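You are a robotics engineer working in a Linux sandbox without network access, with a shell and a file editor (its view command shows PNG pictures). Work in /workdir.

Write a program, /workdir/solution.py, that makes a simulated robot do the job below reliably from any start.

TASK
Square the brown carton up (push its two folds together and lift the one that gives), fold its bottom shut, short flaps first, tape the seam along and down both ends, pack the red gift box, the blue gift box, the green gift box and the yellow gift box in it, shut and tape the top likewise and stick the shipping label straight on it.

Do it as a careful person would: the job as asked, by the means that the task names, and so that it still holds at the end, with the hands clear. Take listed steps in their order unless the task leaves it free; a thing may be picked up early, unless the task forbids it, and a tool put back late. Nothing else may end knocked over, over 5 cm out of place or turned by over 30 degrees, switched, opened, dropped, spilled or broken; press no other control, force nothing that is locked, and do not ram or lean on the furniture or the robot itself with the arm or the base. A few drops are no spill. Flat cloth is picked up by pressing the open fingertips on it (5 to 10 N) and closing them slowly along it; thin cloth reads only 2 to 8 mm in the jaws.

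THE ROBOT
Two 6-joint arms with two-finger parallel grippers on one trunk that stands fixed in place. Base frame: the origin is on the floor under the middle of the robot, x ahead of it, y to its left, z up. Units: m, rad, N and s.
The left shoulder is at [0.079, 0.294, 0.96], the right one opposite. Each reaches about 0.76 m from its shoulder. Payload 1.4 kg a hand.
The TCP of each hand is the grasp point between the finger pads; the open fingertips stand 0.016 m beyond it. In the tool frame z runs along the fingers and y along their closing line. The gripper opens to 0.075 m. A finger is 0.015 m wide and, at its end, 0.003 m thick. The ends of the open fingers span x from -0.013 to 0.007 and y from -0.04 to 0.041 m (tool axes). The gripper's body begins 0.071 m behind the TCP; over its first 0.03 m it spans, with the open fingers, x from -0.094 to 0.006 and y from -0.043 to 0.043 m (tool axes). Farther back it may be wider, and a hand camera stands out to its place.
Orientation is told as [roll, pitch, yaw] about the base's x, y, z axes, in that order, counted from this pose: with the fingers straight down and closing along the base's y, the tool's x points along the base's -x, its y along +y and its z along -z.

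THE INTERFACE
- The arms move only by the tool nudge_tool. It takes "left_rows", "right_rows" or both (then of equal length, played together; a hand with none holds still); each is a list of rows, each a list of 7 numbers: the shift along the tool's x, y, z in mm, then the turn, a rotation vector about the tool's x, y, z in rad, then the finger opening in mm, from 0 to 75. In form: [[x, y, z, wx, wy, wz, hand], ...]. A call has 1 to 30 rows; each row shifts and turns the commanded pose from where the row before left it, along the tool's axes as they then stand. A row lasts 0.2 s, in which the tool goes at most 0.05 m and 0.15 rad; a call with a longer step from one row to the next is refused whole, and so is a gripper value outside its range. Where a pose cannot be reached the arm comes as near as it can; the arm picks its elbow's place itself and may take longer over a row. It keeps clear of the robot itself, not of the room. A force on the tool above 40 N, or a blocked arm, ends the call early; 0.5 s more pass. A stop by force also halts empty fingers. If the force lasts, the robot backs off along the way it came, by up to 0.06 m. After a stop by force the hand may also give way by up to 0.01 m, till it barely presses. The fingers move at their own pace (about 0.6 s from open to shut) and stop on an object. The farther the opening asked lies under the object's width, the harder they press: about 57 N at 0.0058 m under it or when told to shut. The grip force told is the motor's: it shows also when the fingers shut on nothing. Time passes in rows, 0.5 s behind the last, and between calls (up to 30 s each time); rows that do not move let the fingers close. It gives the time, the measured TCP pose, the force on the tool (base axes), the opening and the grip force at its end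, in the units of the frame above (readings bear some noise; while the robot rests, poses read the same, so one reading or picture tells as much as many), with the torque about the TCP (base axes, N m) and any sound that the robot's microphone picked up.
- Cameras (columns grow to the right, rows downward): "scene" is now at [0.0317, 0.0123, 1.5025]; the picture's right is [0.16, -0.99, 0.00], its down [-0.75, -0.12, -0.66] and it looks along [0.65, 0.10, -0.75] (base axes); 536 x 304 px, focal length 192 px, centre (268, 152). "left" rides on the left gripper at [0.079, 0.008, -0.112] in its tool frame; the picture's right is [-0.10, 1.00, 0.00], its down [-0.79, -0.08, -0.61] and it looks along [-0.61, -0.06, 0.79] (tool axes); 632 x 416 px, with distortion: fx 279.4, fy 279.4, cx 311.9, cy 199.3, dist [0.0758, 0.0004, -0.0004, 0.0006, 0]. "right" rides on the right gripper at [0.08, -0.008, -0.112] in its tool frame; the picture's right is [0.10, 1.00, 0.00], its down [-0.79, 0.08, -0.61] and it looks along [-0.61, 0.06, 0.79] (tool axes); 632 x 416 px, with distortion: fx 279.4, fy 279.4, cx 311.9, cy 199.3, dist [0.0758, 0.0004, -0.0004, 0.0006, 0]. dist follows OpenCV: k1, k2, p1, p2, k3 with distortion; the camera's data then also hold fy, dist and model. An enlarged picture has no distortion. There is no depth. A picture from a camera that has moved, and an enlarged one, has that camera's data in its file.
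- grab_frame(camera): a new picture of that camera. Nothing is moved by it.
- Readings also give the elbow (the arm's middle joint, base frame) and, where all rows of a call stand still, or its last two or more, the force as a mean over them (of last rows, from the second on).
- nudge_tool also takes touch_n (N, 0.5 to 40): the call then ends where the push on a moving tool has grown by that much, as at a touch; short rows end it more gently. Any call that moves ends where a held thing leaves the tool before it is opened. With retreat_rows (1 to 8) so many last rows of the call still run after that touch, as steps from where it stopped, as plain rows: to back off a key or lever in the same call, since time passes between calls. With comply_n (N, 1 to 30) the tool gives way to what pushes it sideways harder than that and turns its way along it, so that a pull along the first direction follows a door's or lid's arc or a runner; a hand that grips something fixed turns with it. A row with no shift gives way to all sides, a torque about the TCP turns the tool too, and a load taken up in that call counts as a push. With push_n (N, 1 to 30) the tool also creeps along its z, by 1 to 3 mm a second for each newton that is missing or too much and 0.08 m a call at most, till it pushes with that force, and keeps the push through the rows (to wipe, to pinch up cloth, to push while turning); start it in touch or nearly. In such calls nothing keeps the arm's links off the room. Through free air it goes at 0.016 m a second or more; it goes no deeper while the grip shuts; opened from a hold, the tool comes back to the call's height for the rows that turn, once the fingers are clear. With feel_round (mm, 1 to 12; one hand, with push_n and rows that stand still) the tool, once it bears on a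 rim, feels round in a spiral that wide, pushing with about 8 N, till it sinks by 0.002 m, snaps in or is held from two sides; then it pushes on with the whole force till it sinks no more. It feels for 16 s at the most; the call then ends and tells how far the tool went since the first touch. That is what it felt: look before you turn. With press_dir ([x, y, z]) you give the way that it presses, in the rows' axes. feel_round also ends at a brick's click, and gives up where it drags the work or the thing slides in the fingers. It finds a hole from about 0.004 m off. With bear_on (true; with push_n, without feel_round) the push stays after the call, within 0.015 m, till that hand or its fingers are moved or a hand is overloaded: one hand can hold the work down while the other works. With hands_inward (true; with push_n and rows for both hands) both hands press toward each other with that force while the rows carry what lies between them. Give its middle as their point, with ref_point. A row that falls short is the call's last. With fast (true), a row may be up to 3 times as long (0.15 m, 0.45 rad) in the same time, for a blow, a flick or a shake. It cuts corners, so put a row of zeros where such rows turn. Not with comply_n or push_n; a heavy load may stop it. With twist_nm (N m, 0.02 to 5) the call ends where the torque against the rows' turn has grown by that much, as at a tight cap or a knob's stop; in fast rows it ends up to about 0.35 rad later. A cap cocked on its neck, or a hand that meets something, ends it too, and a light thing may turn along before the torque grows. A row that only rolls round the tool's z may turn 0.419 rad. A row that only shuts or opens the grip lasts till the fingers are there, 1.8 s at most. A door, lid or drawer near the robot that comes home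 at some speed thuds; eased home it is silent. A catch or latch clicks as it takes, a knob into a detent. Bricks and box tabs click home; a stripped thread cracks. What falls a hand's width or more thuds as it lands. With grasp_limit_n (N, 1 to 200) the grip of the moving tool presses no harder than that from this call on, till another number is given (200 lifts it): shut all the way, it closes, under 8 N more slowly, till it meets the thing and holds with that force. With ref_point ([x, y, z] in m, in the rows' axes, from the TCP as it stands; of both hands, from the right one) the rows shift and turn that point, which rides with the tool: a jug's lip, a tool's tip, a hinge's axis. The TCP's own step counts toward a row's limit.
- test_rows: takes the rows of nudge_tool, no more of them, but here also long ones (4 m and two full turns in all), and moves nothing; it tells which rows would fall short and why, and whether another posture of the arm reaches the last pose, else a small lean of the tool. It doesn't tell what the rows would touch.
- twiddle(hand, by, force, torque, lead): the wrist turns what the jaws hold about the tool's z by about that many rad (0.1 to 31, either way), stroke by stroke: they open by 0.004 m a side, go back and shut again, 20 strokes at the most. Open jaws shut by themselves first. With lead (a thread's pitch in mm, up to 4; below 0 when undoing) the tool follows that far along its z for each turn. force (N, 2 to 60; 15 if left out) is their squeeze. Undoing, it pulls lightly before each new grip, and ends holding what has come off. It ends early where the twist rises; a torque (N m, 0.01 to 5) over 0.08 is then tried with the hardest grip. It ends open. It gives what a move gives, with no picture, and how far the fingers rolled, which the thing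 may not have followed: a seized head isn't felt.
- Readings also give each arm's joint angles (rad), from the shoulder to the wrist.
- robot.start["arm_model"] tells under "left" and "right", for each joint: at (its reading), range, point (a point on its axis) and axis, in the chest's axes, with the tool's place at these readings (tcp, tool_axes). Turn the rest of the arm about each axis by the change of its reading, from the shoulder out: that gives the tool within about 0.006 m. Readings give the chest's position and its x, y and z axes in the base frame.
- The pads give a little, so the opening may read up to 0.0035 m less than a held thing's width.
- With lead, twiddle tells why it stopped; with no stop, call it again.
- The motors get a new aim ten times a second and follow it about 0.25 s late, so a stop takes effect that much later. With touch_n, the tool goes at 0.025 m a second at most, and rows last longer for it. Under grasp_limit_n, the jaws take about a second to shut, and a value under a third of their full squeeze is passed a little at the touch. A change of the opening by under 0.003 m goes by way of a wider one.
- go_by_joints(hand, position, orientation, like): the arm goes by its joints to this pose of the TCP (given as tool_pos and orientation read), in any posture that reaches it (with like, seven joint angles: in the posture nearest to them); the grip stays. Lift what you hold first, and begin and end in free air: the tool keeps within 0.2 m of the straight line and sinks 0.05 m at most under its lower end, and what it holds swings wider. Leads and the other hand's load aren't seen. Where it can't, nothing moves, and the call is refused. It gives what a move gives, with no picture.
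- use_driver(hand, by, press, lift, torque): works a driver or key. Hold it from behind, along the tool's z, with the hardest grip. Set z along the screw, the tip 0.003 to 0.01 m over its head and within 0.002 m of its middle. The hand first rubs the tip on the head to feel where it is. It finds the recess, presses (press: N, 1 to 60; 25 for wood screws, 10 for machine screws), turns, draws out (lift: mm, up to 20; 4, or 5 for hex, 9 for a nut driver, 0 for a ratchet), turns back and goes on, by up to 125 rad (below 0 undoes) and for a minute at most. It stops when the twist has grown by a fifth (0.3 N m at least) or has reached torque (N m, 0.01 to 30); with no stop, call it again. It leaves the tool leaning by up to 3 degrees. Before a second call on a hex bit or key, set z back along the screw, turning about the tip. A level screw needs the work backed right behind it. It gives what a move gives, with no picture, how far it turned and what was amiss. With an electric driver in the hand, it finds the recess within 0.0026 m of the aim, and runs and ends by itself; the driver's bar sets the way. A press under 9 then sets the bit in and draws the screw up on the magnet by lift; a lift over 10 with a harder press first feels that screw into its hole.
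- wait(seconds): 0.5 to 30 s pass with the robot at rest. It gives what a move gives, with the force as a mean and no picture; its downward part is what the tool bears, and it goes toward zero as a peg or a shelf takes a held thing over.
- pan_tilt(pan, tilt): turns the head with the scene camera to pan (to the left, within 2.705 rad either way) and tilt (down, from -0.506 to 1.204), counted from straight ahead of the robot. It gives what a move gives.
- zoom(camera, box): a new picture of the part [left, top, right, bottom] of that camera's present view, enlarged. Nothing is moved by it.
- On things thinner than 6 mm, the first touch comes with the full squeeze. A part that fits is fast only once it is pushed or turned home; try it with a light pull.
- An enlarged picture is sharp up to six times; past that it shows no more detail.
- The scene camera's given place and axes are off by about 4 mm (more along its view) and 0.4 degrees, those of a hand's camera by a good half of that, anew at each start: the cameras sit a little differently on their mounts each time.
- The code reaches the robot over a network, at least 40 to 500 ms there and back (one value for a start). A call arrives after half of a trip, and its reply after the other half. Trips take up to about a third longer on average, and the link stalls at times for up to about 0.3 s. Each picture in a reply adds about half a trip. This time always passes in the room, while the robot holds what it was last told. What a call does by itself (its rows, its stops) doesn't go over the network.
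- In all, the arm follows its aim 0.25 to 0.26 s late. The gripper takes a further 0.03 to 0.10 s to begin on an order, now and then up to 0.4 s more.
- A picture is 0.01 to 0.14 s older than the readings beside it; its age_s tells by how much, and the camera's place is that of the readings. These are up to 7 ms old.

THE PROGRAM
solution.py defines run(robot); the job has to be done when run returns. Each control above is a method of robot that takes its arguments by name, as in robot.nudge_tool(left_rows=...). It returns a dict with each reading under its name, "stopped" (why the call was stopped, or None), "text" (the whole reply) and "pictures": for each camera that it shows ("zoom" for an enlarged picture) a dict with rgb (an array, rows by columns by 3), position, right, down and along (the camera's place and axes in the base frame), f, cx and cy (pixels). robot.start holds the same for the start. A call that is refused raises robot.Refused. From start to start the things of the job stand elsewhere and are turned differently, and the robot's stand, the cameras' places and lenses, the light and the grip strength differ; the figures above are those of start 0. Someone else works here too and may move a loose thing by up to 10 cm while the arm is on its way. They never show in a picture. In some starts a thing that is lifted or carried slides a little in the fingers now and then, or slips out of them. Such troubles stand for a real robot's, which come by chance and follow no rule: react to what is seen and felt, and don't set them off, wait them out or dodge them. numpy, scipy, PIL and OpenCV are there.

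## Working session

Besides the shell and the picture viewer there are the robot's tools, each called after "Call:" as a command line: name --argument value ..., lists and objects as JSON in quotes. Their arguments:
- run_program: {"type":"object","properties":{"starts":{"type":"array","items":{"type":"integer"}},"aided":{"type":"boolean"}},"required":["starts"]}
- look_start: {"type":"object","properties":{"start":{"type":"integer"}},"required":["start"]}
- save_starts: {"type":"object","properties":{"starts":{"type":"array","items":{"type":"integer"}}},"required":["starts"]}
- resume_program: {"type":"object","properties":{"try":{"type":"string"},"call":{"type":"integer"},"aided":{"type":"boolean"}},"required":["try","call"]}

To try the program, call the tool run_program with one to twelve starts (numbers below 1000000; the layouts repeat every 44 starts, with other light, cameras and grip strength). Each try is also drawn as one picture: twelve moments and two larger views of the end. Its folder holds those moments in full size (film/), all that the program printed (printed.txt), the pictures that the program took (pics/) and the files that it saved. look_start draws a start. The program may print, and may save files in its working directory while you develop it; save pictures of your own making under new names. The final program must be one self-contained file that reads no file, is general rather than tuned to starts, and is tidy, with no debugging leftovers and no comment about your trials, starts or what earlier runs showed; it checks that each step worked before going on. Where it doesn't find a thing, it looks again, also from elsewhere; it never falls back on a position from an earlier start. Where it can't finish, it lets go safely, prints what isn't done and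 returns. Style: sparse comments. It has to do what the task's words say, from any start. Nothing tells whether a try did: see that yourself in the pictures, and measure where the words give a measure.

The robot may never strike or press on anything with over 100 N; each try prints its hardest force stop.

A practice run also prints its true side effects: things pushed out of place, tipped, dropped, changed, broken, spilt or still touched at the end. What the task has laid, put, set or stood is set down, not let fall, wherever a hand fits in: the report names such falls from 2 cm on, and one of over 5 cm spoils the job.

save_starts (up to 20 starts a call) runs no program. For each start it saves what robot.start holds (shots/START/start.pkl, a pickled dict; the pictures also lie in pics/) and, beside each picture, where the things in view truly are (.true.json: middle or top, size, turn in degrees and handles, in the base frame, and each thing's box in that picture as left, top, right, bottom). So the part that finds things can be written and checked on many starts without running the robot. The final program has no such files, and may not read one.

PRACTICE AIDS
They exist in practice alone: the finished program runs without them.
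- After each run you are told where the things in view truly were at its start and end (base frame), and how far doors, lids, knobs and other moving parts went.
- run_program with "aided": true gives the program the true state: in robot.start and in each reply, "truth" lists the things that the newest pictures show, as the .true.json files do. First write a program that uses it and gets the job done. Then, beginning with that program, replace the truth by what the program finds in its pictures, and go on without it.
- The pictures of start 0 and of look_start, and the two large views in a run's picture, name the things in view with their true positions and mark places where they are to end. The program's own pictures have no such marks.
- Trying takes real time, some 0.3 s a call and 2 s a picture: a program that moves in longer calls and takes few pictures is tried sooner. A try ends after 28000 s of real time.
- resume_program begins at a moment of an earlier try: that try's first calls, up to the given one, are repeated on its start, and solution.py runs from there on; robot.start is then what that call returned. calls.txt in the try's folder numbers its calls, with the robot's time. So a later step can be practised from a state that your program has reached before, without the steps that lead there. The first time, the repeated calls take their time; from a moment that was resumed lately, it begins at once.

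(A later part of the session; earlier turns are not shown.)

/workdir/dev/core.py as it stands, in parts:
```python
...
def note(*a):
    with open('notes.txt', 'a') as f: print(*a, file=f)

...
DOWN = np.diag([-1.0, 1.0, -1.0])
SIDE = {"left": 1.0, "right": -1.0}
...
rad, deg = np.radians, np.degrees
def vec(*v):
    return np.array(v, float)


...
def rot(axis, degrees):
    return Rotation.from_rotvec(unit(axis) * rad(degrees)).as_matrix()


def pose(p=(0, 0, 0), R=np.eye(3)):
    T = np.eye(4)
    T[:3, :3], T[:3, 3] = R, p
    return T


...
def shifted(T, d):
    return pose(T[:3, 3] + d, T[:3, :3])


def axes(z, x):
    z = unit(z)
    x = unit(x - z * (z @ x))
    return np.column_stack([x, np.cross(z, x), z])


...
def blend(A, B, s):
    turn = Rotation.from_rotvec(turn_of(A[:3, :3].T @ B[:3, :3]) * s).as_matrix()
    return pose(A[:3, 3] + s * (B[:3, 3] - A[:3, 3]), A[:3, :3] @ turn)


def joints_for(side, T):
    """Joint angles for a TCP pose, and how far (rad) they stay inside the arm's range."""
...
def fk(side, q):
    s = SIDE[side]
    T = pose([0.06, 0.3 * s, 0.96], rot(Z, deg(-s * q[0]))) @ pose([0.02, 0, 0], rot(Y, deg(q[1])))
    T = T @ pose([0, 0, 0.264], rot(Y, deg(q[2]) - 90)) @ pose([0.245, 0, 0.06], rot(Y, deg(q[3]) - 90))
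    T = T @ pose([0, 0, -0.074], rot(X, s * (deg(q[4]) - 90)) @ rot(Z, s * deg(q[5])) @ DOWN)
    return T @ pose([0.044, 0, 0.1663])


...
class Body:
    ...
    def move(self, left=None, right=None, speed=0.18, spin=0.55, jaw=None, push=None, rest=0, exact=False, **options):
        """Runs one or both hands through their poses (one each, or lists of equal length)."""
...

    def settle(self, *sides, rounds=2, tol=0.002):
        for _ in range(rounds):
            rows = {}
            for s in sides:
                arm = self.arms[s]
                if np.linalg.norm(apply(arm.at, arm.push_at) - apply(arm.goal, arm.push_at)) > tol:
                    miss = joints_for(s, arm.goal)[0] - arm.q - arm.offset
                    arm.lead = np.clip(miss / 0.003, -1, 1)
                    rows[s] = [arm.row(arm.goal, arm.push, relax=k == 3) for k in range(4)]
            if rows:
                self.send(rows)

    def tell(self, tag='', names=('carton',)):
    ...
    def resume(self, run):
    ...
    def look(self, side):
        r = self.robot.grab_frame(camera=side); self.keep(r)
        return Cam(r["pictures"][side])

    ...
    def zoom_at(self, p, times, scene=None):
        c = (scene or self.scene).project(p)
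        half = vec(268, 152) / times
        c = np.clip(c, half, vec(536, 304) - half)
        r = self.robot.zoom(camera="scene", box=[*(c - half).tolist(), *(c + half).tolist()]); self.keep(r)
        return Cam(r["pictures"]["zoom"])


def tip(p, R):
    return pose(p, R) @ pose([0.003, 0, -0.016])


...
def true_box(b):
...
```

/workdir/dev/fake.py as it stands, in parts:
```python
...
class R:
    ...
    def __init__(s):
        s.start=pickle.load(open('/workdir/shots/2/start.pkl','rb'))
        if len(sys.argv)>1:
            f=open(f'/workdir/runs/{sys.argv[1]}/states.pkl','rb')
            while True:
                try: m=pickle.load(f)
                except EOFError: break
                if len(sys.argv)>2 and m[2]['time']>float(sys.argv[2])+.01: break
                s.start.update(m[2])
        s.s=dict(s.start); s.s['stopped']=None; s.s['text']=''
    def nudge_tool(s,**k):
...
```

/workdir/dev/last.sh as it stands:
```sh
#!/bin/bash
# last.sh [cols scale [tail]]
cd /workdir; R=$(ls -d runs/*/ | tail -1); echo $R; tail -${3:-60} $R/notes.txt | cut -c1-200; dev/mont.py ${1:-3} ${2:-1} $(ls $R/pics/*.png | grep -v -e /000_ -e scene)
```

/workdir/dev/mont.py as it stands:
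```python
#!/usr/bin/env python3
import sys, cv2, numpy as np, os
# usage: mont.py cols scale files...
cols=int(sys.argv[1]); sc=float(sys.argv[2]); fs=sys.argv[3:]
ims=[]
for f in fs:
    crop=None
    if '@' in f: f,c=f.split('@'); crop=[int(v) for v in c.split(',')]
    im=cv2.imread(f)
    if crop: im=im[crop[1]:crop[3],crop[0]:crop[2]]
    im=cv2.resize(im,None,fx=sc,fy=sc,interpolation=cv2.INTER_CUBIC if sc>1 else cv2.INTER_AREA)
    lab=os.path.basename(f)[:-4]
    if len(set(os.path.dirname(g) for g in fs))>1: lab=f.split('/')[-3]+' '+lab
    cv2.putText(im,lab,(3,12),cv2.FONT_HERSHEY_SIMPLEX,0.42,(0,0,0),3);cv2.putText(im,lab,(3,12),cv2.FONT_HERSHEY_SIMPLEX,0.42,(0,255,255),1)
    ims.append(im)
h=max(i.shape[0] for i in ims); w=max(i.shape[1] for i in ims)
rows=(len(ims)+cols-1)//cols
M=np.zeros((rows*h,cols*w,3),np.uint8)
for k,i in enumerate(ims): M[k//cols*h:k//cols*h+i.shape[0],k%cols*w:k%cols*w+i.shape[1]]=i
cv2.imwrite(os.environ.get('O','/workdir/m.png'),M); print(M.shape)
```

```bash
cd /workdir && dev/last.sh 3 0.9 40
```

```text
runs/019_start2/
resumed 67.1 67.1 [array([-0.0001, -0.0001,  0.0002]), array([ 0.    , -0.0001,  0.    ])]
 t70.0 l (380 183 967) e(-0 0 1)(-0 -1 -0) F(2 1 0) w0.0
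 t70.0 r (352 -188 968) e(-2 0 2)(0 -0 -0) F(2 1 1) w0.0
 t71.6 l (375 143 964) e(-2 0 -2)(-0 0 -0) F(4 -0 -0) w0.0
 t71.6 r (355 -149 964) e(-1 -0 -2)(-0 0 0) F(2 -1 0) w0.0
 t74.2 l (374 98 957) e(1 11 1)(2 0 2) F(-3 6 2) w0.0
 t74.2 r (361 -101 954) e(0 -8 -2)(-1 1 -1) F(-3 -4 1) w0.0
## 45 bbf 0, fbf 0, lbf 32, ltf 0, lw 92, rbf 34, rtf -0
[ 0.3705 -0.0005  0.8613] [-0.0521 -0.9986 -0.    ] [ 0. -0. -1.]
 t77.1 l (374 73 927) e(3 8 6)(1 -1 1) F(-3 4 4) w0.0
 t77.1 r (363 -78 924) e(1 -7 3)(-1 -0 -1) F(-3 -3 4) w0.0
## 90 bbf 0, fbf 0, lbf 84, ltf 0, lw 92, rbf 80, rtf -0
[ 0.3723 -0.0005  0.8613] [-0.052  -0.9986 -0.    ] [ 0.0008 -0.     -1.    ]
 t80.4 l (375 130 964) e(-1 2 -2)(0 1 -0) F(3 -0 1) w0.0
 t80.4 r (355 -136 964) e(-3 -2 -2)(-0 0 0) F(2 -0 1) w0.0
## rel bbf 0, fbf 0, lbf 43, ltf 0, lw 91, rbf 41, rtf -0
[ 0.3717 -0.0005  0.8613] [-0.052  -0.9986  0.    ] [-0.0008  0.     -1.    ]
 t85.0 l (376 61 903) e(5 -6 9)(-2 -1 0) F(-3 0 2) w0.0
 t85.0 r (364 -71 900) e(2 2 6)(1 -0 -0) F(-3 -1 2) w0.0
## 120 bbf 0, fbf 0, lbf 112, ltf 0, lw 91, rbf 109, rtf -0
[ 0.3726 -0.0005  0.8613] [-0.051  -0.9987 -0.    ] [ 0.0003 -0.     -1.    ]
 t88.2 l (375 118 962) e(-0 4 -4)(1 1 0) F(4 0 1) w0.0
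 t88.2 r (360 -121 964) e(1 -2 -3)(-1 -0 -0) F(2 1 -0) w0.0
## rel bbf 0, fbf 0, lbf 61, rbf 58
 t92.6 l (378 69 884) e(5 -16 12)(-3 -1 -1) F(2 -3 2) w0.0
 t92.6 r (364 -77 880) e(3 14 8)(3 -1 1) F(1 3 2) w0.0
## 150 bbf 0, fbf 0, lbf 133, ltf -0, lw 90, rbf 129, rtf -0
[ 0.3736 -0.0005  0.8613] [-0.0442 -0.999  -0.    ] [ 0.0003 -0.     -1.    ]
 t96.2 l (373 102 957) e(-1 3 -6)(1 1 -0) F(3 -0 1) w0.0
 t96.2 r (363 -107 964) e(3 -1 1)(0 -1 -0) F(3 1 1) w0.0
## rel bbf 0, fbf 0, lbf 72, rbf 70
## rel bbf 0, fbf 0, lbf 72, ltf -0, lw 90, rbf 70, rtf -0
[0.374  0.0015 0.8613] [-0.0449 -0.999  -0.    ] [-0.  0. -1.]
(548, 1446, 3)
```

View /workdir/m.png

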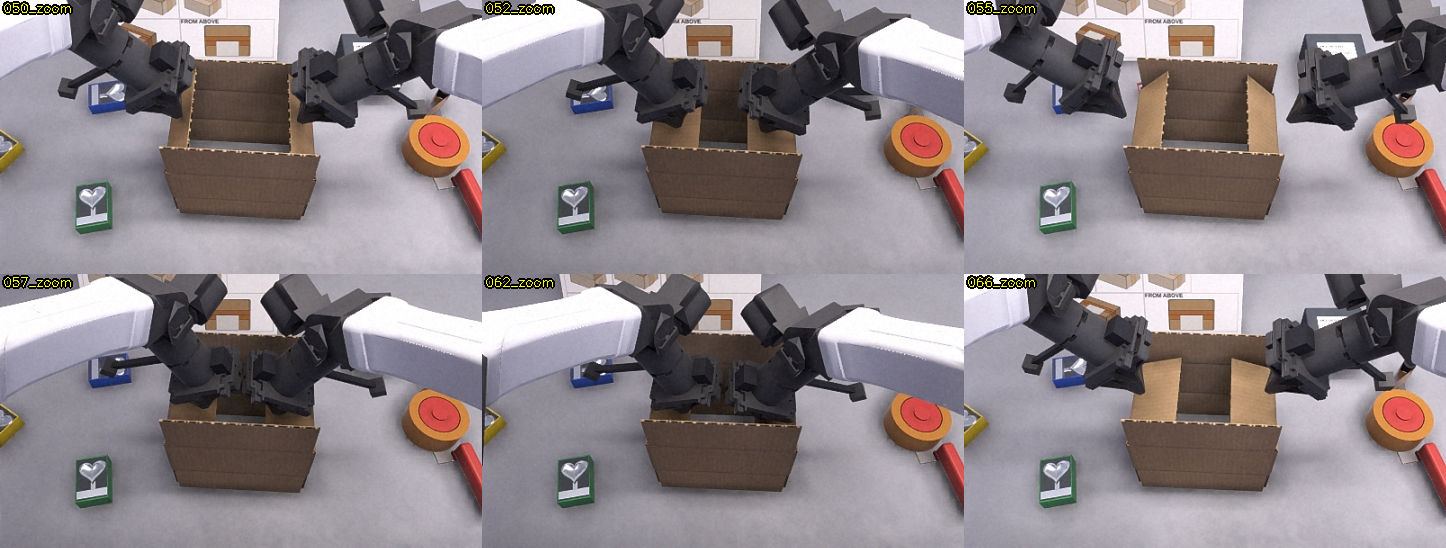

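```bash
cd /workdir && tail -6 runs/019_start2/calls.txt | tr '\n' ';' ; cat > dev/e9.py <<'E'
def run(robot):
    b = Body(robot); b.resume('019_start2')
    b.scene = b.look('scene')
    def see(t):
        b.zoom_at(vec(0.36,0.0,0.9),2.5); b.tell(t,['left wall','flap'])
        if b.truth: B=true_box(b); note(B[:3,3],B[:3,0],B[:3,2])
    B=pose([.367,-.003,.861],rot(Z,-4))
    def flap(s,a,r=.055,off=.006):
        k=SIDE[s]; tilt=np.interp(a,[0,60,135],[50,40,20])
        R=axes(rot(X,-k*tilt)@-Z,k*Y)
        return B@tip(vec(0,k*.1118,.042)+rot(X,k*a)@vec(0,k*off,r),R)
    both=lambda f:{s:f(s) for s in SIDE}
    go=lambda A,**k:b.move(**both(lambda s:[flap(s,a) for a in A]),**k)
    for t in (8,25):
        b.now=robot.wait(seconds=t); b.tell('held',['bottom'])
        go((125,100,75,60,45),speed=.05); b.tell('rel',['bottom'])
        if t==8: go((60,75,90,105,120,135,150),speed=.06)
    b.now=robot.wait(seconds=10); see('rel')
E
cat dev/core.py dev/e9.py > solution.py && python3 dev/fake.py 019_start2 92.6
```

```text
43 88.2 s nudge_tool;44 92.6 s nudge_tool;45 93.0 s zoom;46 96.2 s nudge_tool;47 107.2 s wait;48 107.8 s zoom;dry ok
```

Call:
resume_program --try "019_start2" --call 44 --aided true

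```text
start 2: the program ran to its end; ended at 151 s after 8 calls; force stops 0; side effects: none; picture: runs/020_start2/film.png
truly, at the start (base frame, m): brown carton middle [0.36, 0.085, 0.742], turned -90.0 degrees; red gift box middle [0.539, 0.101, 0.756], turned 111.0 degrees; brown carton inside top [0.32, 0.085, 0.818], turned -90.0 degrees; blue gift box middle [0.543, 0.271, 0.756], turned -169.0 degrees; green gift box middle [0.304, 0.26, 0.756], turned -80.0 degrees; yellow gift box middle [0.408, 0.466, 0.756], turned -123.0 degrees; shipping label middle [0.58, -0.27, 0.815], turned -90.0 degrees; red tape gun middle [0.384, -0.381, 0.769], turned 10.0 degrees; brown carton left bottom flap middle [0.28, 0.12, 0.748], turned to 0.0 degrees (shut 90.0, open 0.0); brown carton left wall middle [0.36, 0.12, 0.748], turned to 2.0 degrees (shut 90.0, open 0.0); brown carton front bottom flap middle [0.276, 0.085, 0.742], turned to 0.0 degrees (shut 90.0, open 0.0); brown carton left top flap middle [0.44, 0.12, 0.748], turned to 0.0 degrees (shut 90.0, open 0.0); brown carton front top flap middle [0.444, 0.085, 0.742], turned to 0.0 degrees (shut 90.0, open 0.0); brown carton right bottom flap middle [0.28, -0.1, 0.744], turned to -0.0 degrees (shut 90.0, open 0.0); brown carton right wall middle [0.36, -0.1, 0.744], turned to 2.0 degrees (shut 90.0, open 0.0); label feeder middle [0.606, -0.27, 0.777], turned -90.0 degrees
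truly, at the end (base frame, m): brown carton middle [0.297, 0.005, 0.861], turned -92.0 degrees; red gift box middle [0.539, 0.101, 0.756], turned 111.0 degrees; brown carton inside top [0.373, 0.002, 0.901], turned -92.0 degrees; blue gift box middle [0.543, 0.271, 0.756], turned -169.0 degrees; green gift box middle [0.304, 0.26, 0.756], turned -80.0 degrees; yellow gift box middle [0.408, 0.466, 0.756], turned -123.0 degrees; shipping label middle [0.58, -0.27, 0.815], turned -90.0 degrees; brown carton left bottom flap middle [0.376, 0.076, 0.908], turned to 82.4 degrees (shut 90.0, open 0.0); brown carton right bottom flap middle [0.37, -0.073, 0.91], turned to 79.6 degrees (shut 90.0, open 0.0); brown carton left wall middle [0.378, 0.113, 0.861], turned to 89.8 degrees (shut 90.0, open 0.0); brown carton right wall middle [0.369, -0.11, 0.861], turned to 89.8 degrees (shut 90.0, open 0.0); brown carton front bottom flap middle [0.297, 0.005, 0.945], turned to 0.4 degrees (shut 90.0, open 0.0); brown carton back bottom flap middle [0.45, -0.002, 0.945], turned to 0.0 degrees (shut 90.0, open 0.0); brown carton back wall middle [0.45, -0.002, 0.861], turned to 90.2 degrees (shut 90.0, open 0.0); brown carton left top flap middle [0.378, 0.113, 0.782], turned to -0.0 degrees (shut 90.0, open 0.0); brown carton right top flap middle [0.369, -0.11, 0.782], turned to -0.0 degrees (shut 90.0, open 0.0)
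truly, parts that move: brown carton left bottom flap turns from 90 (shut) to 0 (open) degrees: 0 at the start, 0 to 136.2 on the way, 82.4 at the end; brown carton left wall turns from 90 (shut) to 0 (open) degrees: 2 at the start, 2 to 95.2 on the way, 89.8 at the end; brown carton front bottom flap turns from 90 (shut) to 0 (open) degrees: 0 at the start, 0 to 0.4 on the way, 0.4 at the end; brown carton left top flap turns from 90 (shut) to 0 (open) degrees: 0 at the start, 0 to 0 on the way, -0 at the end; brown carton front top flap turns from 90 (shut) to 0 (open) degrees: 0 at the start, 0 to 0 on the way, 0 at the end; brown carton right bottom flap turns from 90 (shut) to 0 (open) degrees: -0 at the start, -0 to 131.8 on the way, 79.6 at the end; brown carton right wall turns from 90 (shut) to 0 (open) degrees: 2 at the start, 2 to 95.2 on the way, 89.8 at the end; brown carton right top flap turns from 90 (shut) to 0 (open) degrees: -0 at the start, -0 to -0 on the way, -0 at the end
```

```bash
cd /workdir && dev/last.sh 3 0.9 40
```

```text
runs/020_start2/
resumed 92.6 92.6 [array([-0.0001,  0.    ,  0.    ]), array([ 0.0001, -0.0001, -0.0002])]
## held bbf 0, fbf 0, lbf 135, rbf 130
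 t105.9 l (373 88 953) e(-0 2 -3)(1 0 -0) F(3 -2 -1) w0.0
 t105.9 r (364 -94 956) e(3 -1 -0)(-0 -1 0) F(1 0 -0) w0.0
## rel bbf 0, fbf 0, lbf 81, rbf 78
 t109.7 l (376 71 884) e(4 -14 12)(-3 -1 -1) F(1 -2 3) w0.0
 t109.7 r (365 -79 880) e(4 12 8)(2 -1 1) F(1 3 2) w0.0
## held bbf 0, fbf 0, lbf 136, rbf 132
 t139.2 l (372 90 952) e(-1 4 -4)(1 0 -0) F(3 -1 0) w0.0
 t139.2 r (366 -93 956) e(5 -0 0)(-0 -1 -0) F(2 1 1) w0.0
## rel bbf 0, fbf 0, lbf 82, rbf 80
## rel bbf 0, fbf 0, lbf 82, ltf -0, lw 90, rbf 80, rtf -0
[0.3735 0.0015 0.8613] [-0.0416 -0.9991 -0.    ] [-0.  0. -1.]
(274, 1446, 3)
```

```bash
cd /workdir && cat > dev/k2.py <<'E'
import sys; sys.path.insert(0,'dev')
from core import *
ROLLER=vec(.1415,-.0505,0)
def gun_at(B,u,w,pitch):
    # B: x = travel, z up
    nose=vec(-np.cos(rad(pitch)),0,-np.sin(rad(pitch)))
    return B@pose([u,0,w],axes(np.cross(X,-Z),nose))@pose(-ROLLER)
for lean in (0,20):
  G=tip([-.065+lean*.0007,-.017,-.02],rot(Y,-lean)@DOWN)
  for x in (.33,.38,.45,.52):
    for y in (-.1,0,.08):
      o=[]
      for top in (.91,.835):
        ok=[]
        for yaw in range(-40,131,5):
            B=pose([x,y,top],rot(Z,90+yaw))
            P=[(-.135,-.05,45),(-.125,.012,45),(0,.012,45),(.125,.012,45),(.125,-.05,45),(.135,-.05,65)]
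            if min(joints_for('right',gun_at(B,*p)@G)[1] for p in P)>.05: ok.append(yaw)
        o.append((min(ok),max(ok)) if ok else None)
      print(lean,x,y,o)
E
python3 dev/k2.py
```

```text
0 0.33 -0.1 [None, None]
0 0.33 0 [None, None]
0 0.33 0.08 [None, None]
0 0.38 -0.1 [None, None]
0 0.38 0 [None, None]
0 0.38 0.08 [None, None]
0 0.45 -0.1 [None, None]
0 0.45 0 [None, None]
0 0.45 0.08 [None, None]
0 0.52 -0.1 [None, None]
0 0.52 0 [None, None]
0 0.52 0.08 [None, None]
20 0.33 -0.1 [None, None]
20 0.33 0 [(110, 120), (120, 125)]
20 0.33 0.08 [(120, 130), (125, 130)]
20 0.38 -0.1 [(95, 100), (100, 105)]
20 0.38 0 [(105, 115), (115, 120)]
20 0.38 0.08 [(115, 130), (115, 130)]
20 0.45 -0.1 [(90, 100), (100, 105)]
20 0.45 0 [(105, 115), (105, 120)]
20 0.45 0.08 [(110, 120), (110, 125)]
20 0.52 -0.1 [(90, 100), (90, 105)]
20 0.52 0 [(100, 105), (100, 110)]
20 0.52 0.08 [None, (110, 110)]
```

```bash
cd /workdir && cat > dev/k2.py <<'E'
import sys; sys.path.insert(0,'dev')
from core import *
import glob
ROLLER=vec(.1415,-.0505,0)
def gun_at(B,u,w,pitch):
    nose=vec(-np.cos(rad(pitch)),0,-np.sin(rad(pitch)))
    return B@pose([u,0,w],axes(np.cross(X,-Z),nose))@pose(-ROLLER)
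def truth(n):
    T={}
    for f in glob.glob(f'shots/{n}/pics/*.true.json'):
        for t in json.load(open(f))['things']: T[t['name']]=t
    return T
if __name__=='__main__':
 for lean in (25,35,45):
  G=tip([-.065+lean*.0007,-.017,-.02],rot(Y,-lean)@DOWN)
  print('pick',lean,[round(joints_for('right',pose(t['centre'],rot(Z,t['yaw']))@G)[1],2).item() for t in [truth(n).get('red tape gun') for n in range(20)] if t])
  for x in (.33,.38,.45,.52):
    o=[]
    for y in (-.1,0,.08):
      for top in (.91,.835):
        ok=[]
        for yaw in range(40,181,5):
            B=pose([x,y,top],rot(Z,90+yaw))
            P=[(-.135,-.05,45),(-.125,.012,45),(0,.012,45),(.125,.012,45),(.125,-.05,45),(.135,-.05,65)]
            if min(joints_for('right',gun_at(B,*p)@G)[1] for p in P)>.05: ok.append(yaw)
        o.append((min(ok),max(ok)) if ok else None)
    print(lean,x,o)
E
python3 dev/k2.py
```

```text
pick 25 [0.57, 1.15, 0.68, 0.76, 1.22, 0.99, 1.14]
25 0.33 [None, None, (110, 120), (120, 125), (120, 135), (125, 140)]
25 0.38 [(95, 100), (105, 105), (105, 120), (115, 125), (115, 130), (115, 135)]
25 0.45 [(90, 105), (100, 110), (105, 120), (105, 125), (110, 120), (110, 125)]
25 0.52 [(90, 105), (90, 110), (100, 110), (100, 115), (105, 105), (105, 110)]
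pick 35 [0.44, 1.0, 0.54, 0.62, 1.07, 0.83, 1.23]
35 0.33 [(100, 100), None, (110, 125), (120, 130), (120, 140), (125, 145)]
35 0.38 [(95, 100), (105, 110), (105, 125), (115, 130), (115, 135), (115, 140)]
35 0.45 [(90, 105), (100, 115), (100, 125), (100, 130), (110, 125), (110, 130)]
35 0.52 [(90, 110), (90, 115), (100, 110), (100, 120), (105, 110), (105, 115)]
pick 45 [0.32, 0.86, 0.42, 0.5, 0.95, 0.69, 1.09]
45 0.33 [None, None, (115, 125), (120, 140), (120, 145), (120, 155)]
45 0.38 [(100, 105), (105, 115), (110, 130), (115, 140), (115, 140), (115, 150)]
45 0.45 [(90, 110), (100, 125), (100, 130), (100, 135), (110, 130), (110, 135)]
45 0.52 [(90, 115), (90, 125), (100, 115), (100, 125), (105, 110), (105, 120)]
```

```bash
cd /workdir && cat > dev/e10.py <<'E'
def run(robot):
    b = Body(robot); b.resume('019_start2')
    b.scene = b.look('scene')
    def see(t):
        b.zoom_at(vec(0.4,0.0,0.9),2.5); b.tell(t,['left wall','flap'])
        if b.truth: B=true_box(b); note(B[:3,3],B[:3,0],B[:3,2]); return B
    both=lambda f:{s:f(s) for s in SIDE}
    B=pose([.374,.001,.861],rot(Z,87)); B1=pose([.42,-.02,.861],rot(Z,25))
    G=tip([0,.0767,.095],DOWN)
    b.move(left=[shifted(b.left.goal,vec(0,.08,.07)),shifted(B@G,.05*Z)],right=[shifted(b.right.goal,vec(0,-.08,.07)),tip([.3,-.35,.98],DOWN)],jaw=40)
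    b.move(left=B@G,speed=.06)
    b.move(left=B@G,jaw=0,rest=3); see('pinch')
    b.move(left=[blend(B,B1,s)@G for s in np.linspace(0,1,8)[1:]],speed=.06,spin=.35)
    b.move(left=B1@G,jaw=40,rest=2)
    b.move(left=[shifted(B1@G,.06*Z),shifted(B1@G,vec(-.03,.07,.06))]); T=see('yawed')
    B=B1 if T is None else pose(T[:3,3]-vec(0,.008,0),axes(Z,-T[:3,0]))
    def flap(s,a,r=.052,off=.005):
        k=SIDE[s]
        return B@tip(vec(0,k*.0767,.0455)+rot(X,k*a)@vec(0,k*off,r),rot(X,-k*40)@DOWN)
    def go(A,f=3,**k): b.move(**both(lambda s:[flap(s,a) for a in A]),push=both(lambda s:[B[:3,:3]@rot(X,SIDE[s]*a)@vec(0,-SIDE[s]*f,0) for a in A]),**k)
    b.move(**both(lambda s:flap(s,0,off=.06)),jaw=0)
    b.move(**both(lambda s:flap(s,0,off=.015)),speed=.08)
    go((0,15,30),speed=.03); see(30)
    go((45,60),speed=.03); see(60)
    go((75,90),speed=.03); see(90)
    go((100,),f=6,speed=.03,rest=25); b.tell('held',['bottom'])
    go((75,60,45,30),f=0,speed=.06); see('rel')
E
cat dev/core.py dev/e10.py > solution.py && python3 dev/fake.py 019_start2 96.2
```

```text
Traceback (most recent call last):
  File "/workdir/dev/fake.py", line 27, in <module>
    g['run'](R()); print('dry ok')
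    ~~~~~~~~^^^^^
  File "/workdir/solution.py", line 321, in run
    b.move(left=[shifted(b.left.goal,vec(0,.08,.07)),shifted(B@G,.05*Z)],right=[shifted(b.right.goal,vec(0,-.08,.07)),tip([.3,-.35,.98],DOWN)],jaw=40)
    ~~~~~~^^^^^^^^^^^^^^^^^^^^^^^^^^^^^^^^^^^^^^^^^^^^^^^^^^^^^^^^^^^^^^^^^^^^^^^^^^^^^^^^^^^^^^^^^^^^^^^^^^^^^^^^^^^^^^^^^^^^^^^^^^^^^^^^^^^^^^^^^^^^
  File "/workdir/solution.py", line 212, in move
    raise Trouble(f"the {s} hand cannot reach {worst[:3, 3]} {joints_for(s, worst)}")
<run_path>.Trouble: the left hand cannot reach [0.3264 0.0694 1.0261] (array([0.5415, 0.3456, 1.263 , 1.7628, 1.2029, 3.1303]), np.float64(-1.0713481475412316))
```

Call:
resume_program --try "019_start2" --call 46 --aided true

```text
start 2: the program crashed; ended at 97 s after 1 calls; force stops 0; side effects: none; picture: runs/021_start2/film.png
truly, at the start (base frame, m): brown carton middle [0.36, 0.085, 0.742], turned -90.0 degrees; red gift box middle [0.539, 0.101, 0.756], turned 111.0 degrees; brown carton inside top [0.32, 0.085, 0.818], turned -90.0 degrees; blue gift box middle [0.543, 0.271, 0.756], turned -169.0 degrees; green gift box middle [0.304, 0.26, 0.756], turned -80.0 degrees; yellow gift box middle [0.408, 0.466, 0.756], turned -123.0 degrees; shipping label middle [0.58, -0.27, 0.815], turned -90.0 degrees; red tape gun middle [0.384, -0.381, 0.769], turned 10.0 degrees; brown carton left bottom flap middle [0.28, 0.12, 0.748], turned to 0.0 degrees (shut 90.0, open 0.0); brown carton left wall middle [0.36, 0.12, 0.748], turned to 2.0 degrees (shut 90.0, open 0.0); brown carton front bottom flap middle [0.276, 0.085, 0.742], turned to 0.0 degrees (shut 90.0, open 0.0); brown carton left top flap middle [0.44, 0.12, 0.748], turned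 to 0.0 degrees (shut 90.0, open 0.0); brown carton front top flap middle [0.444, 0.085, 0.742], turned to 0.0 degrees (shut 90.0, open 0.0); brown carton right bottom flap middle [0.28, -0.1, 0.744], turned to -0.0 degrees (shut 90.0, open 0.0); brown carton right wall middle [0.36, -0.1, 0.744], turned to 2.0 degrees (shut 90.0, open 0.0); label feeder middle [0.606, -0.27, 0.777], turned -90.0 degrees
truly, at the end (base frame, m): brown carton middle [0.297, 0.005, 0.861], turned -93.0 degrees; brown carton inside top [0.374, 0.001, 0.901], turned -93.0 degrees; blue gift box middle [0.543, 0.271, 0.756], turned -169.0 degrees; green gift box middle [0.304, 0.26, 0.756], turned -80.0 degrees; yellow gift box middle [0.408, 0.466, 0.756], turned -123.0 degrees; shipping label middle [0.58, -0.27, 0.815], turned -90.0 degrees; brown carton left bottom flap middle [0.377, 0.077, 0.915], turned to 72.5 degrees (shut 90.0, open 0.0); brown carton right bottom flap middle [0.371, -0.075, 0.916], turned to 69.8 degrees (shut 90.0, open 0.0); brown carton left wall middle [0.379, 0.113, 0.861], turned to 89.9 degrees (shut 90.0, open 0.0); brown carton right wall middle [0.369, -0.11, 0.861], turned to 89.9 degrees (shut 90.0, open 0.0); brown carton front bottom flap middle [0.298, 0.005, 0.945], turned to 0.4 degrees (shut 90.0, open 0.0); brown carton back bottom flap middle [0.451, -0.002, 0.945], turned to 0.0 degrees (shut 90.0, open 0.0); brown carton back wall middle [0.451, -0.002, 0.861], turned to 90.1 degrees (shut 90.0, open 0.0); brown carton front top flap middle [0.297, 0.005, 0.778], turned to -0.4 degrees (shut 90.0, open 0.0); brown carton back top flap middle [0.45, -0.002, 0.778], turned to 1.5 degrees (shut 90.0, open 0.0); red tape gun middle [0.384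, -0.381, 0.769], turned 10.0 degrees
truly, parts that move: brown carton left bottom flap turns from 90 (shut) to 0 (open) degrees: 0 at the start, 0 to 133.3 on the way, 72.5 at the end; brown carton left wall turns from 90 (shut) to 0 (open) degrees: 2 at the start, 2 to 90.3 on the way, 89.9 at the end; brown carton front bottom flap turns from 90 (shut) to 0 (open) degrees: 0 at the start, 0 to 0.4 on the way, 0.4 at the end; brown carton left top flap turns from 90 (shut) to 0 (open) degrees: 0 at the start, 0 to 0 on the way, 0 at the end; brown carton front top flap turns from 90 (shut) to 0 (open) degrees: 0 at the start, -0.6 to 0 on the way, -0.4 at the end; brown carton right bottom flap turns from 90 (shut) to 0 (open) degrees: -0 at the start, -0 to 129.3 on the way, 69.8 at the end; brown carton right wall turns from 90 (shut) to 0 (open) degrees: 2 at the start, 2 to 90.3 on the way, 89.9 at the end; brown carton back wall turns from 90 (shut) to 0 (open) degrees: 89.7 at the start, 89.7 to 90.1 on the way, 90.1 at the end
Traceback (most recent call last):
  File "solution.py", line 321, in run
    b.move(left=[shifted(b.left.goal,vec(0,.08,.07)),shifted(B@G,.05*Z)],right=[shifted(b.right.goal,vec(0,-.08,.07)),tip([.3,-.35,.98],DOWN)],jaw=40)
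    ~~~~~~^^^^^^^^^^^^^^^^^^^^^^^^^^^^^^^^^^^^^^^^^^^^^^^^^^^^^^^^^^^^^^^^^^^^^^^^^^^^^^^^^^^^^^^^^^^^^^^^^^^^^^^^^^^^^^^^^^^^^^^^^^^^^^^^^^^^^^^^^^^^
  File "solution.py", line 212, in move
    raise Trouble(f"the {s} hand cannot reach {worst[:3, 3]} {joints_for(s, worst)}")
<run_path>.Trouble: the left hand cannot reach [0.3264 0.0694 1.0261] (array([0.5415, 0.3456, 1.263 , 1.7628, 1.2029, 3.1303]), np.float64(-1.0713481475412316))
```

```bash
cd /workdir && dev/last.sh 3 0.9 50
```

```text
runs/021_start2/
resumed 96.2 96.2 [array([0., 0., 0.]), array([ 0.0001,  0.0001, -0.0001])]
Traceback (most recent call last):
  File "/workdir/dev/mont.py", line 16, in <module>
    h=max(i.shape[0] for i in ims); w=max(i.shape[1] for i in ims)
ValueError: max() iterable argument is empty
```

View /workdir/m.png

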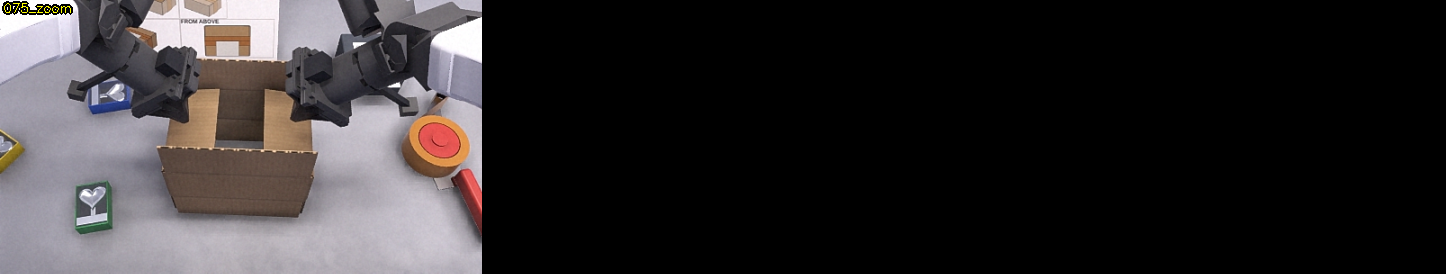

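```bash
cd /workdir && python3 - <<'E'
s=open('dev/core.py').read()
s=s.replace('''    def settle(self''','''    def swing(self, left=None, right=None, **options):
        """Free travel: the fingertips go straight from pose to pose while the wrist joints turn evenly."""
        paths = {s: [p] if isinstance(p, np.ndarray) else list(p) for s, p in (("left", left), ("right", right)) if p is not None}
        steps = {s: [self.arms[s].goal] for s in paths}
        for k in range(max(map(len, paths.values()))):
            legs = {s: (steps[s][-1], p[min(k, len(p) - 1)]) for s, p in paths.items()}
            ends = {s: [joints_for(s, T)[0] for T in legs[s]] for s in paths}
            n = 1 + int(max(max(np.linalg.norm(ends[s][1] - ends[s][0]) / 0.13, np.linalg.norm(B[:3, 3] - A[:3, 3]) / 0.035) for s, (A, B) in legs.items()))
            for s, (A, B) in legs.items():
                for t in np.linspace(0, 1, n + 1)[1:]:
                    by_joints = fk(s, ends[s][0] + t * (ends[s][1] - ends[s][0]))
                    straight = pose(blend(A, B, t)[:3, 3], by_joints[:3, :3])
                    steps[s].append(straight if joints_for(s, straight)[1] > 0.02 or t == 1 else by_joints)
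        return self.move(**steps, spin=0.72, speed=0.2, **options)

    def settle(self''')
open('dev/core.py','w').write(s)
s=open('dev/e10.py').read()
a=s.index("    G=tip"); e=s.index("    B=B1 if")
s=s[:a]+'''    G=tip([-.02,-.0767,.095],rot(Y,-25)@DOWN)
    b.swing(right=[shifted(b.right.goal,vec(0,-.06,.06)),shifted(B@G,.05*Z)],left=[shifted(b.left.goal,vec(0,.08,.07)),tip([.3,.3,.98],DOWN)],jaw=40)
    b.move(right=B@G,speed=.06)
    b.move(right=B@G,jaw=0,rest=3); see('pinch')
    b.move(right=[blend(B,B1,s)@G for s in np.linspace(0,1,8)[1:]],speed=.06,spin=.35)
    b.move(right=B1@G,jaw=40,rest=2)
    b.move(right=[shifted(B1@G,.05*Z),shifted(B1@G,vec(.03,-.07,.05))]); T=see('yawed')
'''+s[e:]
s=s.replace("b.move(**both(lambda s:flap(s,0,off=.06))","b.swing(**both(lambda s:flap(s,0,off=.06))")
open('dev/e10.py','w').write(s)
E
cat dev/core.py dev/e10.py > solution.py && python3 dev/fake.py 019_start2 96.2 2>&1 | tail -5 | cut -c1-200
```

```text
    return self.move(**steps, spin=0.72, speed=0.2, **options)
           ~~~~~~~~~^^^^^^^^^^^^^^^^^^^^^^^^^^^^^^^^^^^^^^^^^^
  File "/workdir/solution.py", line 212, in move
    raise Trouble(f"the {s} hand cannot reach {worst[:3, 3]} {joints_for(s, worst)}")
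<run_path>.Trouble: the right hand cannot reach [ 0.4491 -0.0325  1.0192] (array([ 0.5493,  0.8276,  0.481 ,  1.575 ,  1.2149, -0.9225]), np.float64(-0.04001565987062006))
```

```bash
cd /workdir && python3 - <<'E'
s=open('dev/e10.py').read()
s=s.replace("G=tip([-.02,-.0767,.095],rot(Y,-25)@DOWN)","G=tip([-.04,-.0767,.1],rot(Y,-30)@DOWN)").replace("B@G,.05*Z","B@G,.04*Z")
open('dev/e10.py','w').write(s)
E
cat dev/core.py dev/e10.py > solution.py && python3 dev/fake.py 019_start2 96.2 2>&1 | tail -5 | cut -c1-200
```

```text
    return self.move(**steps, spin=0.72, speed=0.2, **options)
           ~~~~~~~~~^^^^^^^^^^^^^^^^^^^^^^^^^^^^^^^^^^^^^^^^^^
  File "/workdir/solution.py", line 212, in move
    raise Trouble(f"the {s} hand cannot reach {worst[:3, 3]} {joints_for(s, worst)}")
<run_path>.Trouble: the left hand cannot reach [ 0.227  -0.0029  0.9711] (array([ 1.3307, -0.0835,  2.1046,  0.8887,  2.2355,  2.7762]), np.float64(-0.717221297266077))
```

```bash
cd /workdir && sed -i "s/s.s=dict(s.start); s.s\['stopped'\]=None/s.start.pop('truth',None); s.s=dict(s.start); s.s['stopped']=None/" dev/fake.py && python3 dev/fake.py 019_start2 96.2 2>&1 | tail -2 | cut -c1-200
```

```text
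    raise Trouble(f"the {s} hand cannot reach {worst[:3, 3]} {joints_for(s, worst)}")
<run_path>.Trouble: the right hand cannot reach [ 0.4794 -0.1545  0.9708] (array([ 0.1325,  1.1782,  0.2402,  1.9692,  0.9105, -0.3885]), np.float64(-0.43416107598868336))
```

```bash
cd /workdir && sed -i "s/rot(X,-k\*40)@DOWN)/rot(X,-k*40)@rot(Y,-18+k*14)@DOWN)/" dev/e10.py && cat dev/core.py dev/e10.py > solution.py && python3 dev/fake.py 019_start2 96.2 2>&1 | tail -2 | cut -c1-200
```

```text
dry ok
```

Call:
resume_program --try "019_start2" --call 46 --aided true

```text
start 2: the program ran to its end; ended at 142 s after 20 calls; force stops 0; side effects: parcel is still touched; parcel back is still touched; parcel back bottom is still touched; parcel does not stay where it was left; picture: runs/022_start2/film.png
truly, at the start (base frame, m): brown carton middle [0.36, 0.085, 0.742], turned -90.0 degrees; red gift box middle [0.539, 0.101, 0.756], turned 111.0 degrees; brown carton inside top [0.32, 0.085, 0.818], turned -90.0 degrees; blue gift box middle [0.543, 0.271, 0.756], turned -169.0 degrees; green gift box middle [0.304, 0.26, 0.756], turned -80.0 degrees; yellow gift box middle [0.408, 0.466, 0.756], turned -123.0 degrees; shipping label middle [0.58, -0.27, 0.815], turned -90.0 degrees; red tape gun middle [0.384, -0.381, 0.769], turned 10.0 degrees; brown carton left bottom flap middle [0.28, 0.12, 0.748], turned to 0.0 degrees (shut 90.0, open 0.0); brown carton left wall middle [0.36, 0.12, 0.748], turned to 2.0 degrees (shut 90.0, open 0.0); brown carton front bottom flap middle [0.276, 0.085, 0.742], turned to 0.0 degrees (shut 90.0, open 0.0); brown carton left top flap middle [0.44, 0.12, 0.748], turned to 0.0 degrees (shut 90.0, open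 0.0); brown carton front top flap middle [0.444, 0.085, 0.742], turned to 0.0 degrees (shut 90.0, open 0.0); brown carton right bottom flap middle [0.28, -0.1, 0.744], turned to -0.0 degrees (shut 90.0, open 0.0); brown carton right wall middle [0.36, -0.1, 0.744], turned to 2.0 degrees (shut 90.0, open 0.0); label feeder middle [0.606, -0.27, 0.777], turned -90.0 degrees
truly, at the end (base frame, m): brown carton middle [0.37, 0.043, 0.918], turned -153.0 degrees; brown carton inside top [0.407, -0.027, 0.953], turned -153.0 degrees; blue gift box middle [0.543, 0.271, 0.756], turned -169.0 degrees; green gift box middle [0.304, 0.26, 0.756], turned -80.0 degrees; yellow gift box middle [0.408, 0.466, 0.756], turned -123.0 degrees; shipping label middle [0.58, -0.27, 0.815], turned -90.0 degrees; brown carton back bottom flap middle [0.438, -0.1, 0.993], turned to 0.9 degrees (shut 90.0, open 0.0); brown carton back wall middle [0.434, -0.097, 0.909], turned to 92.5 degrees (shut 90.0, open 0.0); brown carton front bottom flap middle [0.375, 0.039, 1.002], turned to 0.9 degrees (shut 90.0, open 0.0); brown carton front top flap middle [0.366, 0.045, 0.835], turned to 1.1 degrees (shut 90.0, open 0.0); brown carton left bottom flap middle [0.471, 0.006, 0.965], turned to 72.2 degrees (shut 90.0, open 0.0); brown carton right bottom flap middle [0.338, -0.065, 0.971], turned to 69.6 degrees (shut 90.0, open 0.0); brown carton right wall middle [0.302, -0.078, 0.917], turned to 87.5 degrees (shut 90.0, open 0.0); brown carton back top flap middle [0.429, -0.095, 0.826], turned to -1.4 degrees (shut 90.0, open 0.0); brown carton left wall middle [0.502, 0.023, 0.91], turned to 87.5 degrees (shut 90.0, open 0.0); brown carton right top flap middle [0.298, -0.075, 0.838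], turned to -0.0 degrees (shut 90.0, open 0.0)
truly, parts that move: brown carton left bottom flap turns from 90 (shut) to 0 (open) degrees: 0 at the start, 0 to 133.3 on the way, 72.2 at the end; brown carton left wall turns from 90 (shut) to 0 (open) degrees: 2 at the start, 2 to 90.3 on the way, 87.5 at the end; brown carton front bottom flap turns from 90 (shut) to 0 (open) degrees: 0 at the start, 0 to 8.4 on the way, 0.9 at the end; brown carton left top flap turns from 90 (shut) to 0 (open) degrees: 0 at the start, 0 to 0 on the way, 0 at the end; brown carton front top flap turns from 90 (shut) to 0 (open) degrees: 0 at the start, -9.9 to 6.8 on the way, 1.1 at the end; brown carton right bottom flap turns from 90 (shut) to 0 (open) degrees: -0 at the start, -0 to 129.3 on the way, 69.6 at the end; brown carton right wall turns from 90 (shut) to 0 (open) degrees: 2 at the start, 2 to 90.3 on the way, 87.5 at the end; brown carton back wall turns from 90 (shut) to 0 (open) degrees: 89.7 at the start, 89.7 to 92.5 on the way, 92.5 at the end
```

```bash
cd /workdir && dev/last.sh 3 0.9 50
```

```text
runs/022_start2/
resumed 96.2 96.2 [array([0., 0., 0.]), array([ 0.0001,  0.0001, -0.0001])]
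 t102.8 l (301 300 995) e(4 0 -1)(-1 -0 -1) F(2 0 1) w40.0
 t102.8 r (448 -55 1011) e(-0 -1 -2)(0 0 -0) F(-4 -1 -2) w40.0
 t104.5 r (447 -55 966) e(-1 -2 -7)(-1 1 -0) F(5 2 0) w40.0
 t106.5 r (448 -55 966) e(0 -1 -7)(-1 1 -1) F(5 2 1) w2.6
## pinch bbf 3, btf 1, fbf 0, lbf 72, lw 90, rbf 70, rtf -0
[0.377  0.0015 0.8615] [-0.0452 -0.999   0.0006] [ 0.0033 -0.0007 -1.    ]
 t112.5 r (404 -115 967) e(-3 -4 -7)(-1 1 0) F(2 -0 1) w2.6
 t114.4 r (406 -113 969) e(-0 -3 -5)(-0 1 -0) F(2 1 1) w39.6
 t116.4 r (438 -186 1021) e(1 -5 -2)(-0 0 -1) F(-1 -0 -2) w39.6
## yawed bbf -0, btf 1, fbf 0, lbf 72, lw 89, rbf 70, rtf -0
[ 0.4117 -0.0218  0.8612] [-0.9001 -0.4356  0.0016] [-0.0009 -0.0018 -1.    ]
 t121.0 l (342 103 967) e(-3 3 -4)(1 1 -0) F(-0 0 0) w0.0
 t121.0 r (464 -167 964) e(-0 -2 -4)(-1 1 -1) F(0 -1 2) w0.0
 t122.7 l (364 61 970) e(-0 1 -1)(-0 0 -0) F(-2 1 -1) w0.0
 t122.7 r (445 -123 966) e(-0 1 -2)(0 0 0) F(4 -1 1) w0.0
 t125.2 l (378 38 967) e(-1 11 0)(1 0 0) F(-7 11 4) w0.0
 t125.2 r (444 -112 961) e(16 -22 -2)(-3 -2 -3) F(5 -9 4) w0.0
## 30 bbf 7, btf 3, fbf 8, ftf -1, lbf 72, lw 90, rbf 70
[ 0.4218 -0.0308  0.8612] [-0.89   -0.456  -0.0008] [ 0.0003  0.0012 -1.    ]
 t128.3 l (384 27 964) e(-5 19 15)(1 1 1) F(-9 16 15) w0.0
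 t128.3 r (460 -116 943) e(42 -46 -3)(-7 -7 -8) F(4 -14 7) w0.0
## 60 bbf 7, btf 11, fbf 8, ftf -10, lbf 72, lw 90, rbf 70
[ 0.4271 -0.0411  0.8603] [-0.8895 -0.4569  0.0002] [-0.0014  0.0023 -1.    ]
 t131.4 l (367 33 893) e(-27 35 -33)(8 8 2) F(-3 8 6) w0.0
 t131.4 r (468 -103 923) e(55 -42 2)(-7 -10 -9) F(4 -10 7) w0.0
## 90 bbf 7, btf -0, fbf 1, ftf 4, lbf 72, lw 90, rbf 70
[ 0.4208 -0.0335  0.8612] [-0.8365 -0.5479 -0.0003] [ 0.0005 -0.0001 -1.    ]
 t138.5 l (363 36 870) e(-32 39 -46)(10 9 2) F(-3 6 4) w0.0
 t138.5 r (466 -100 910) e(53 -38 -2)(-6 -8 -10) F(4 -9 9) w0.0
## held bbf 8, fbf 4, lbf 72, rbf 70
 t141.1 l (359 47 940) e(-21 21 -28)(6 6 0) F(0 1 -2) w0.0
 t141.1 r (449 -107 961) e(21 -17 -2)(-3 -4 -3) F(-1 -4 -1) w0.0
## rel bbf 1, btf -1, fbf 1, ftf 1, lbf 72, lw 88, rbf 70
[ 0.402  -0.0273  0.9138] [-0.8988 -0.4373  0.0307] [-0.0536  0.0401 -0.9978]
(548, 1446, 3)
```

View /workdir/m.png

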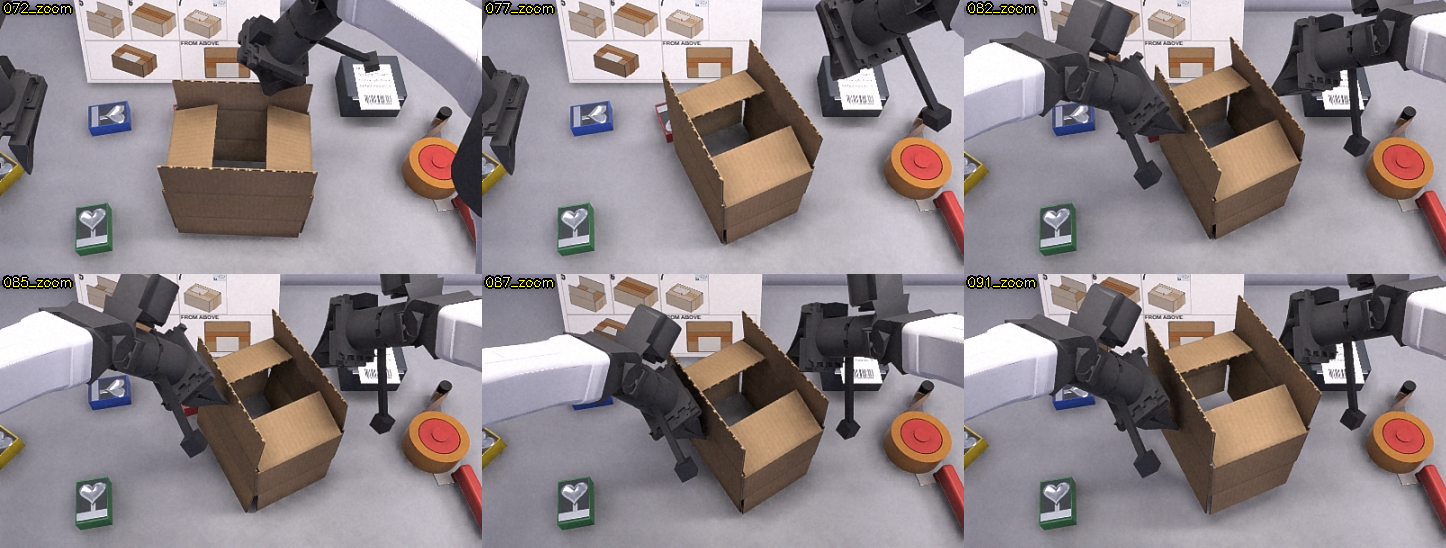

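```bash
cd /workdir && tail -8 runs/020_start2/calls.txt | tr '\n' ';'; cat > dev/e10.py <<'E'
def run(robot):
    b = Body(robot); b.resume('020_start2')
    b.scene = b.look('scene')
    def see(t):
        b.zoom_at(vec(0.4,0.0,0.9),2.5); b.tell(t,['left wall','flap'])
        if b.truth: B=true_box(b); note(B[:3,3],B[:3,0],B[:3,2]); return B
    both=lambda f:{s:f(s) for s in SIDE}
    B=pose([.374,-.004,.861],rot(Z,87)); B1=pose([.42,-.02,.861],rot(Z,25))
    RG=rot(X,-12)@axes(-Z,Y)
    G=lambda z:tip([0,.04,z],RG)
    b.swing(left=[shifted(b.left.goal,vec(0,.06,.06)),B@G(.14)],right=[shifted(b.right.goal,vec(0,-.08,.07)),tip([.35,-.25,.98],DOWN)],jaw=dict(left=45,right=0))
    b.move(left=B@G(.042),speed=.06); b.look('left')
    b.move(left=B@G(.042),jaw=75,rest=3); see('spread')
    b.move(left=B@G(.022),speed=.02,push=dict(left=-3*Z)); see('down'); b.look('left')
    b.move(left=[blend(B,B1,s)@G(.024) for s in np.linspace(0,1,8)[1:]],speed=.06,spin=.35)
    T=see('yawed')
    B=B1 if T is None else pose(T[:3,3]-vec(0,.01,0),axes(Z,-T[:3,0]))
    def flap(s,a,r=.052,off=.005):
        k=SIDE[s]
        return B@tip(vec(0,k*.0767,.0455)+rot(X,k*a)@vec(0,k*off,r),rot(X,-k*40)@rot(Y,-18+k*14)@DOWN)
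    def go(s,A,f=3,**k): b.move(**{s:[flap(s,a) for a in A]},push={s:[B[:3,:3]@rot(X,SIDE[s]*a)@vec(0,-SIDE[s]*f,0) for a in A]},**k)
    b.swing(right=flap('right',0,off=.05))
    b.move(right=flap('right',0,off=.015),speed=.08)
    go('right',(0,15,30),speed=.03); see(30)
    go('right',(45,60,75,90),speed=.03); see(90)
E
cat dev/core.py dev/e10.py > solution.py && python3 dev/fake.py 020_start2 105.9 2>&1 | tail -2 | cut -c1-200
```

```text
45 93.0 s grab_frame;46 102.2 s wait;47 105.9 s nudge_tool;48 109.7 s nudge_tool;49 135.6 s wait;50 139.2 s nudge_tool;51 150.1 s wait;52 150.6 s zoom;dry ok
```

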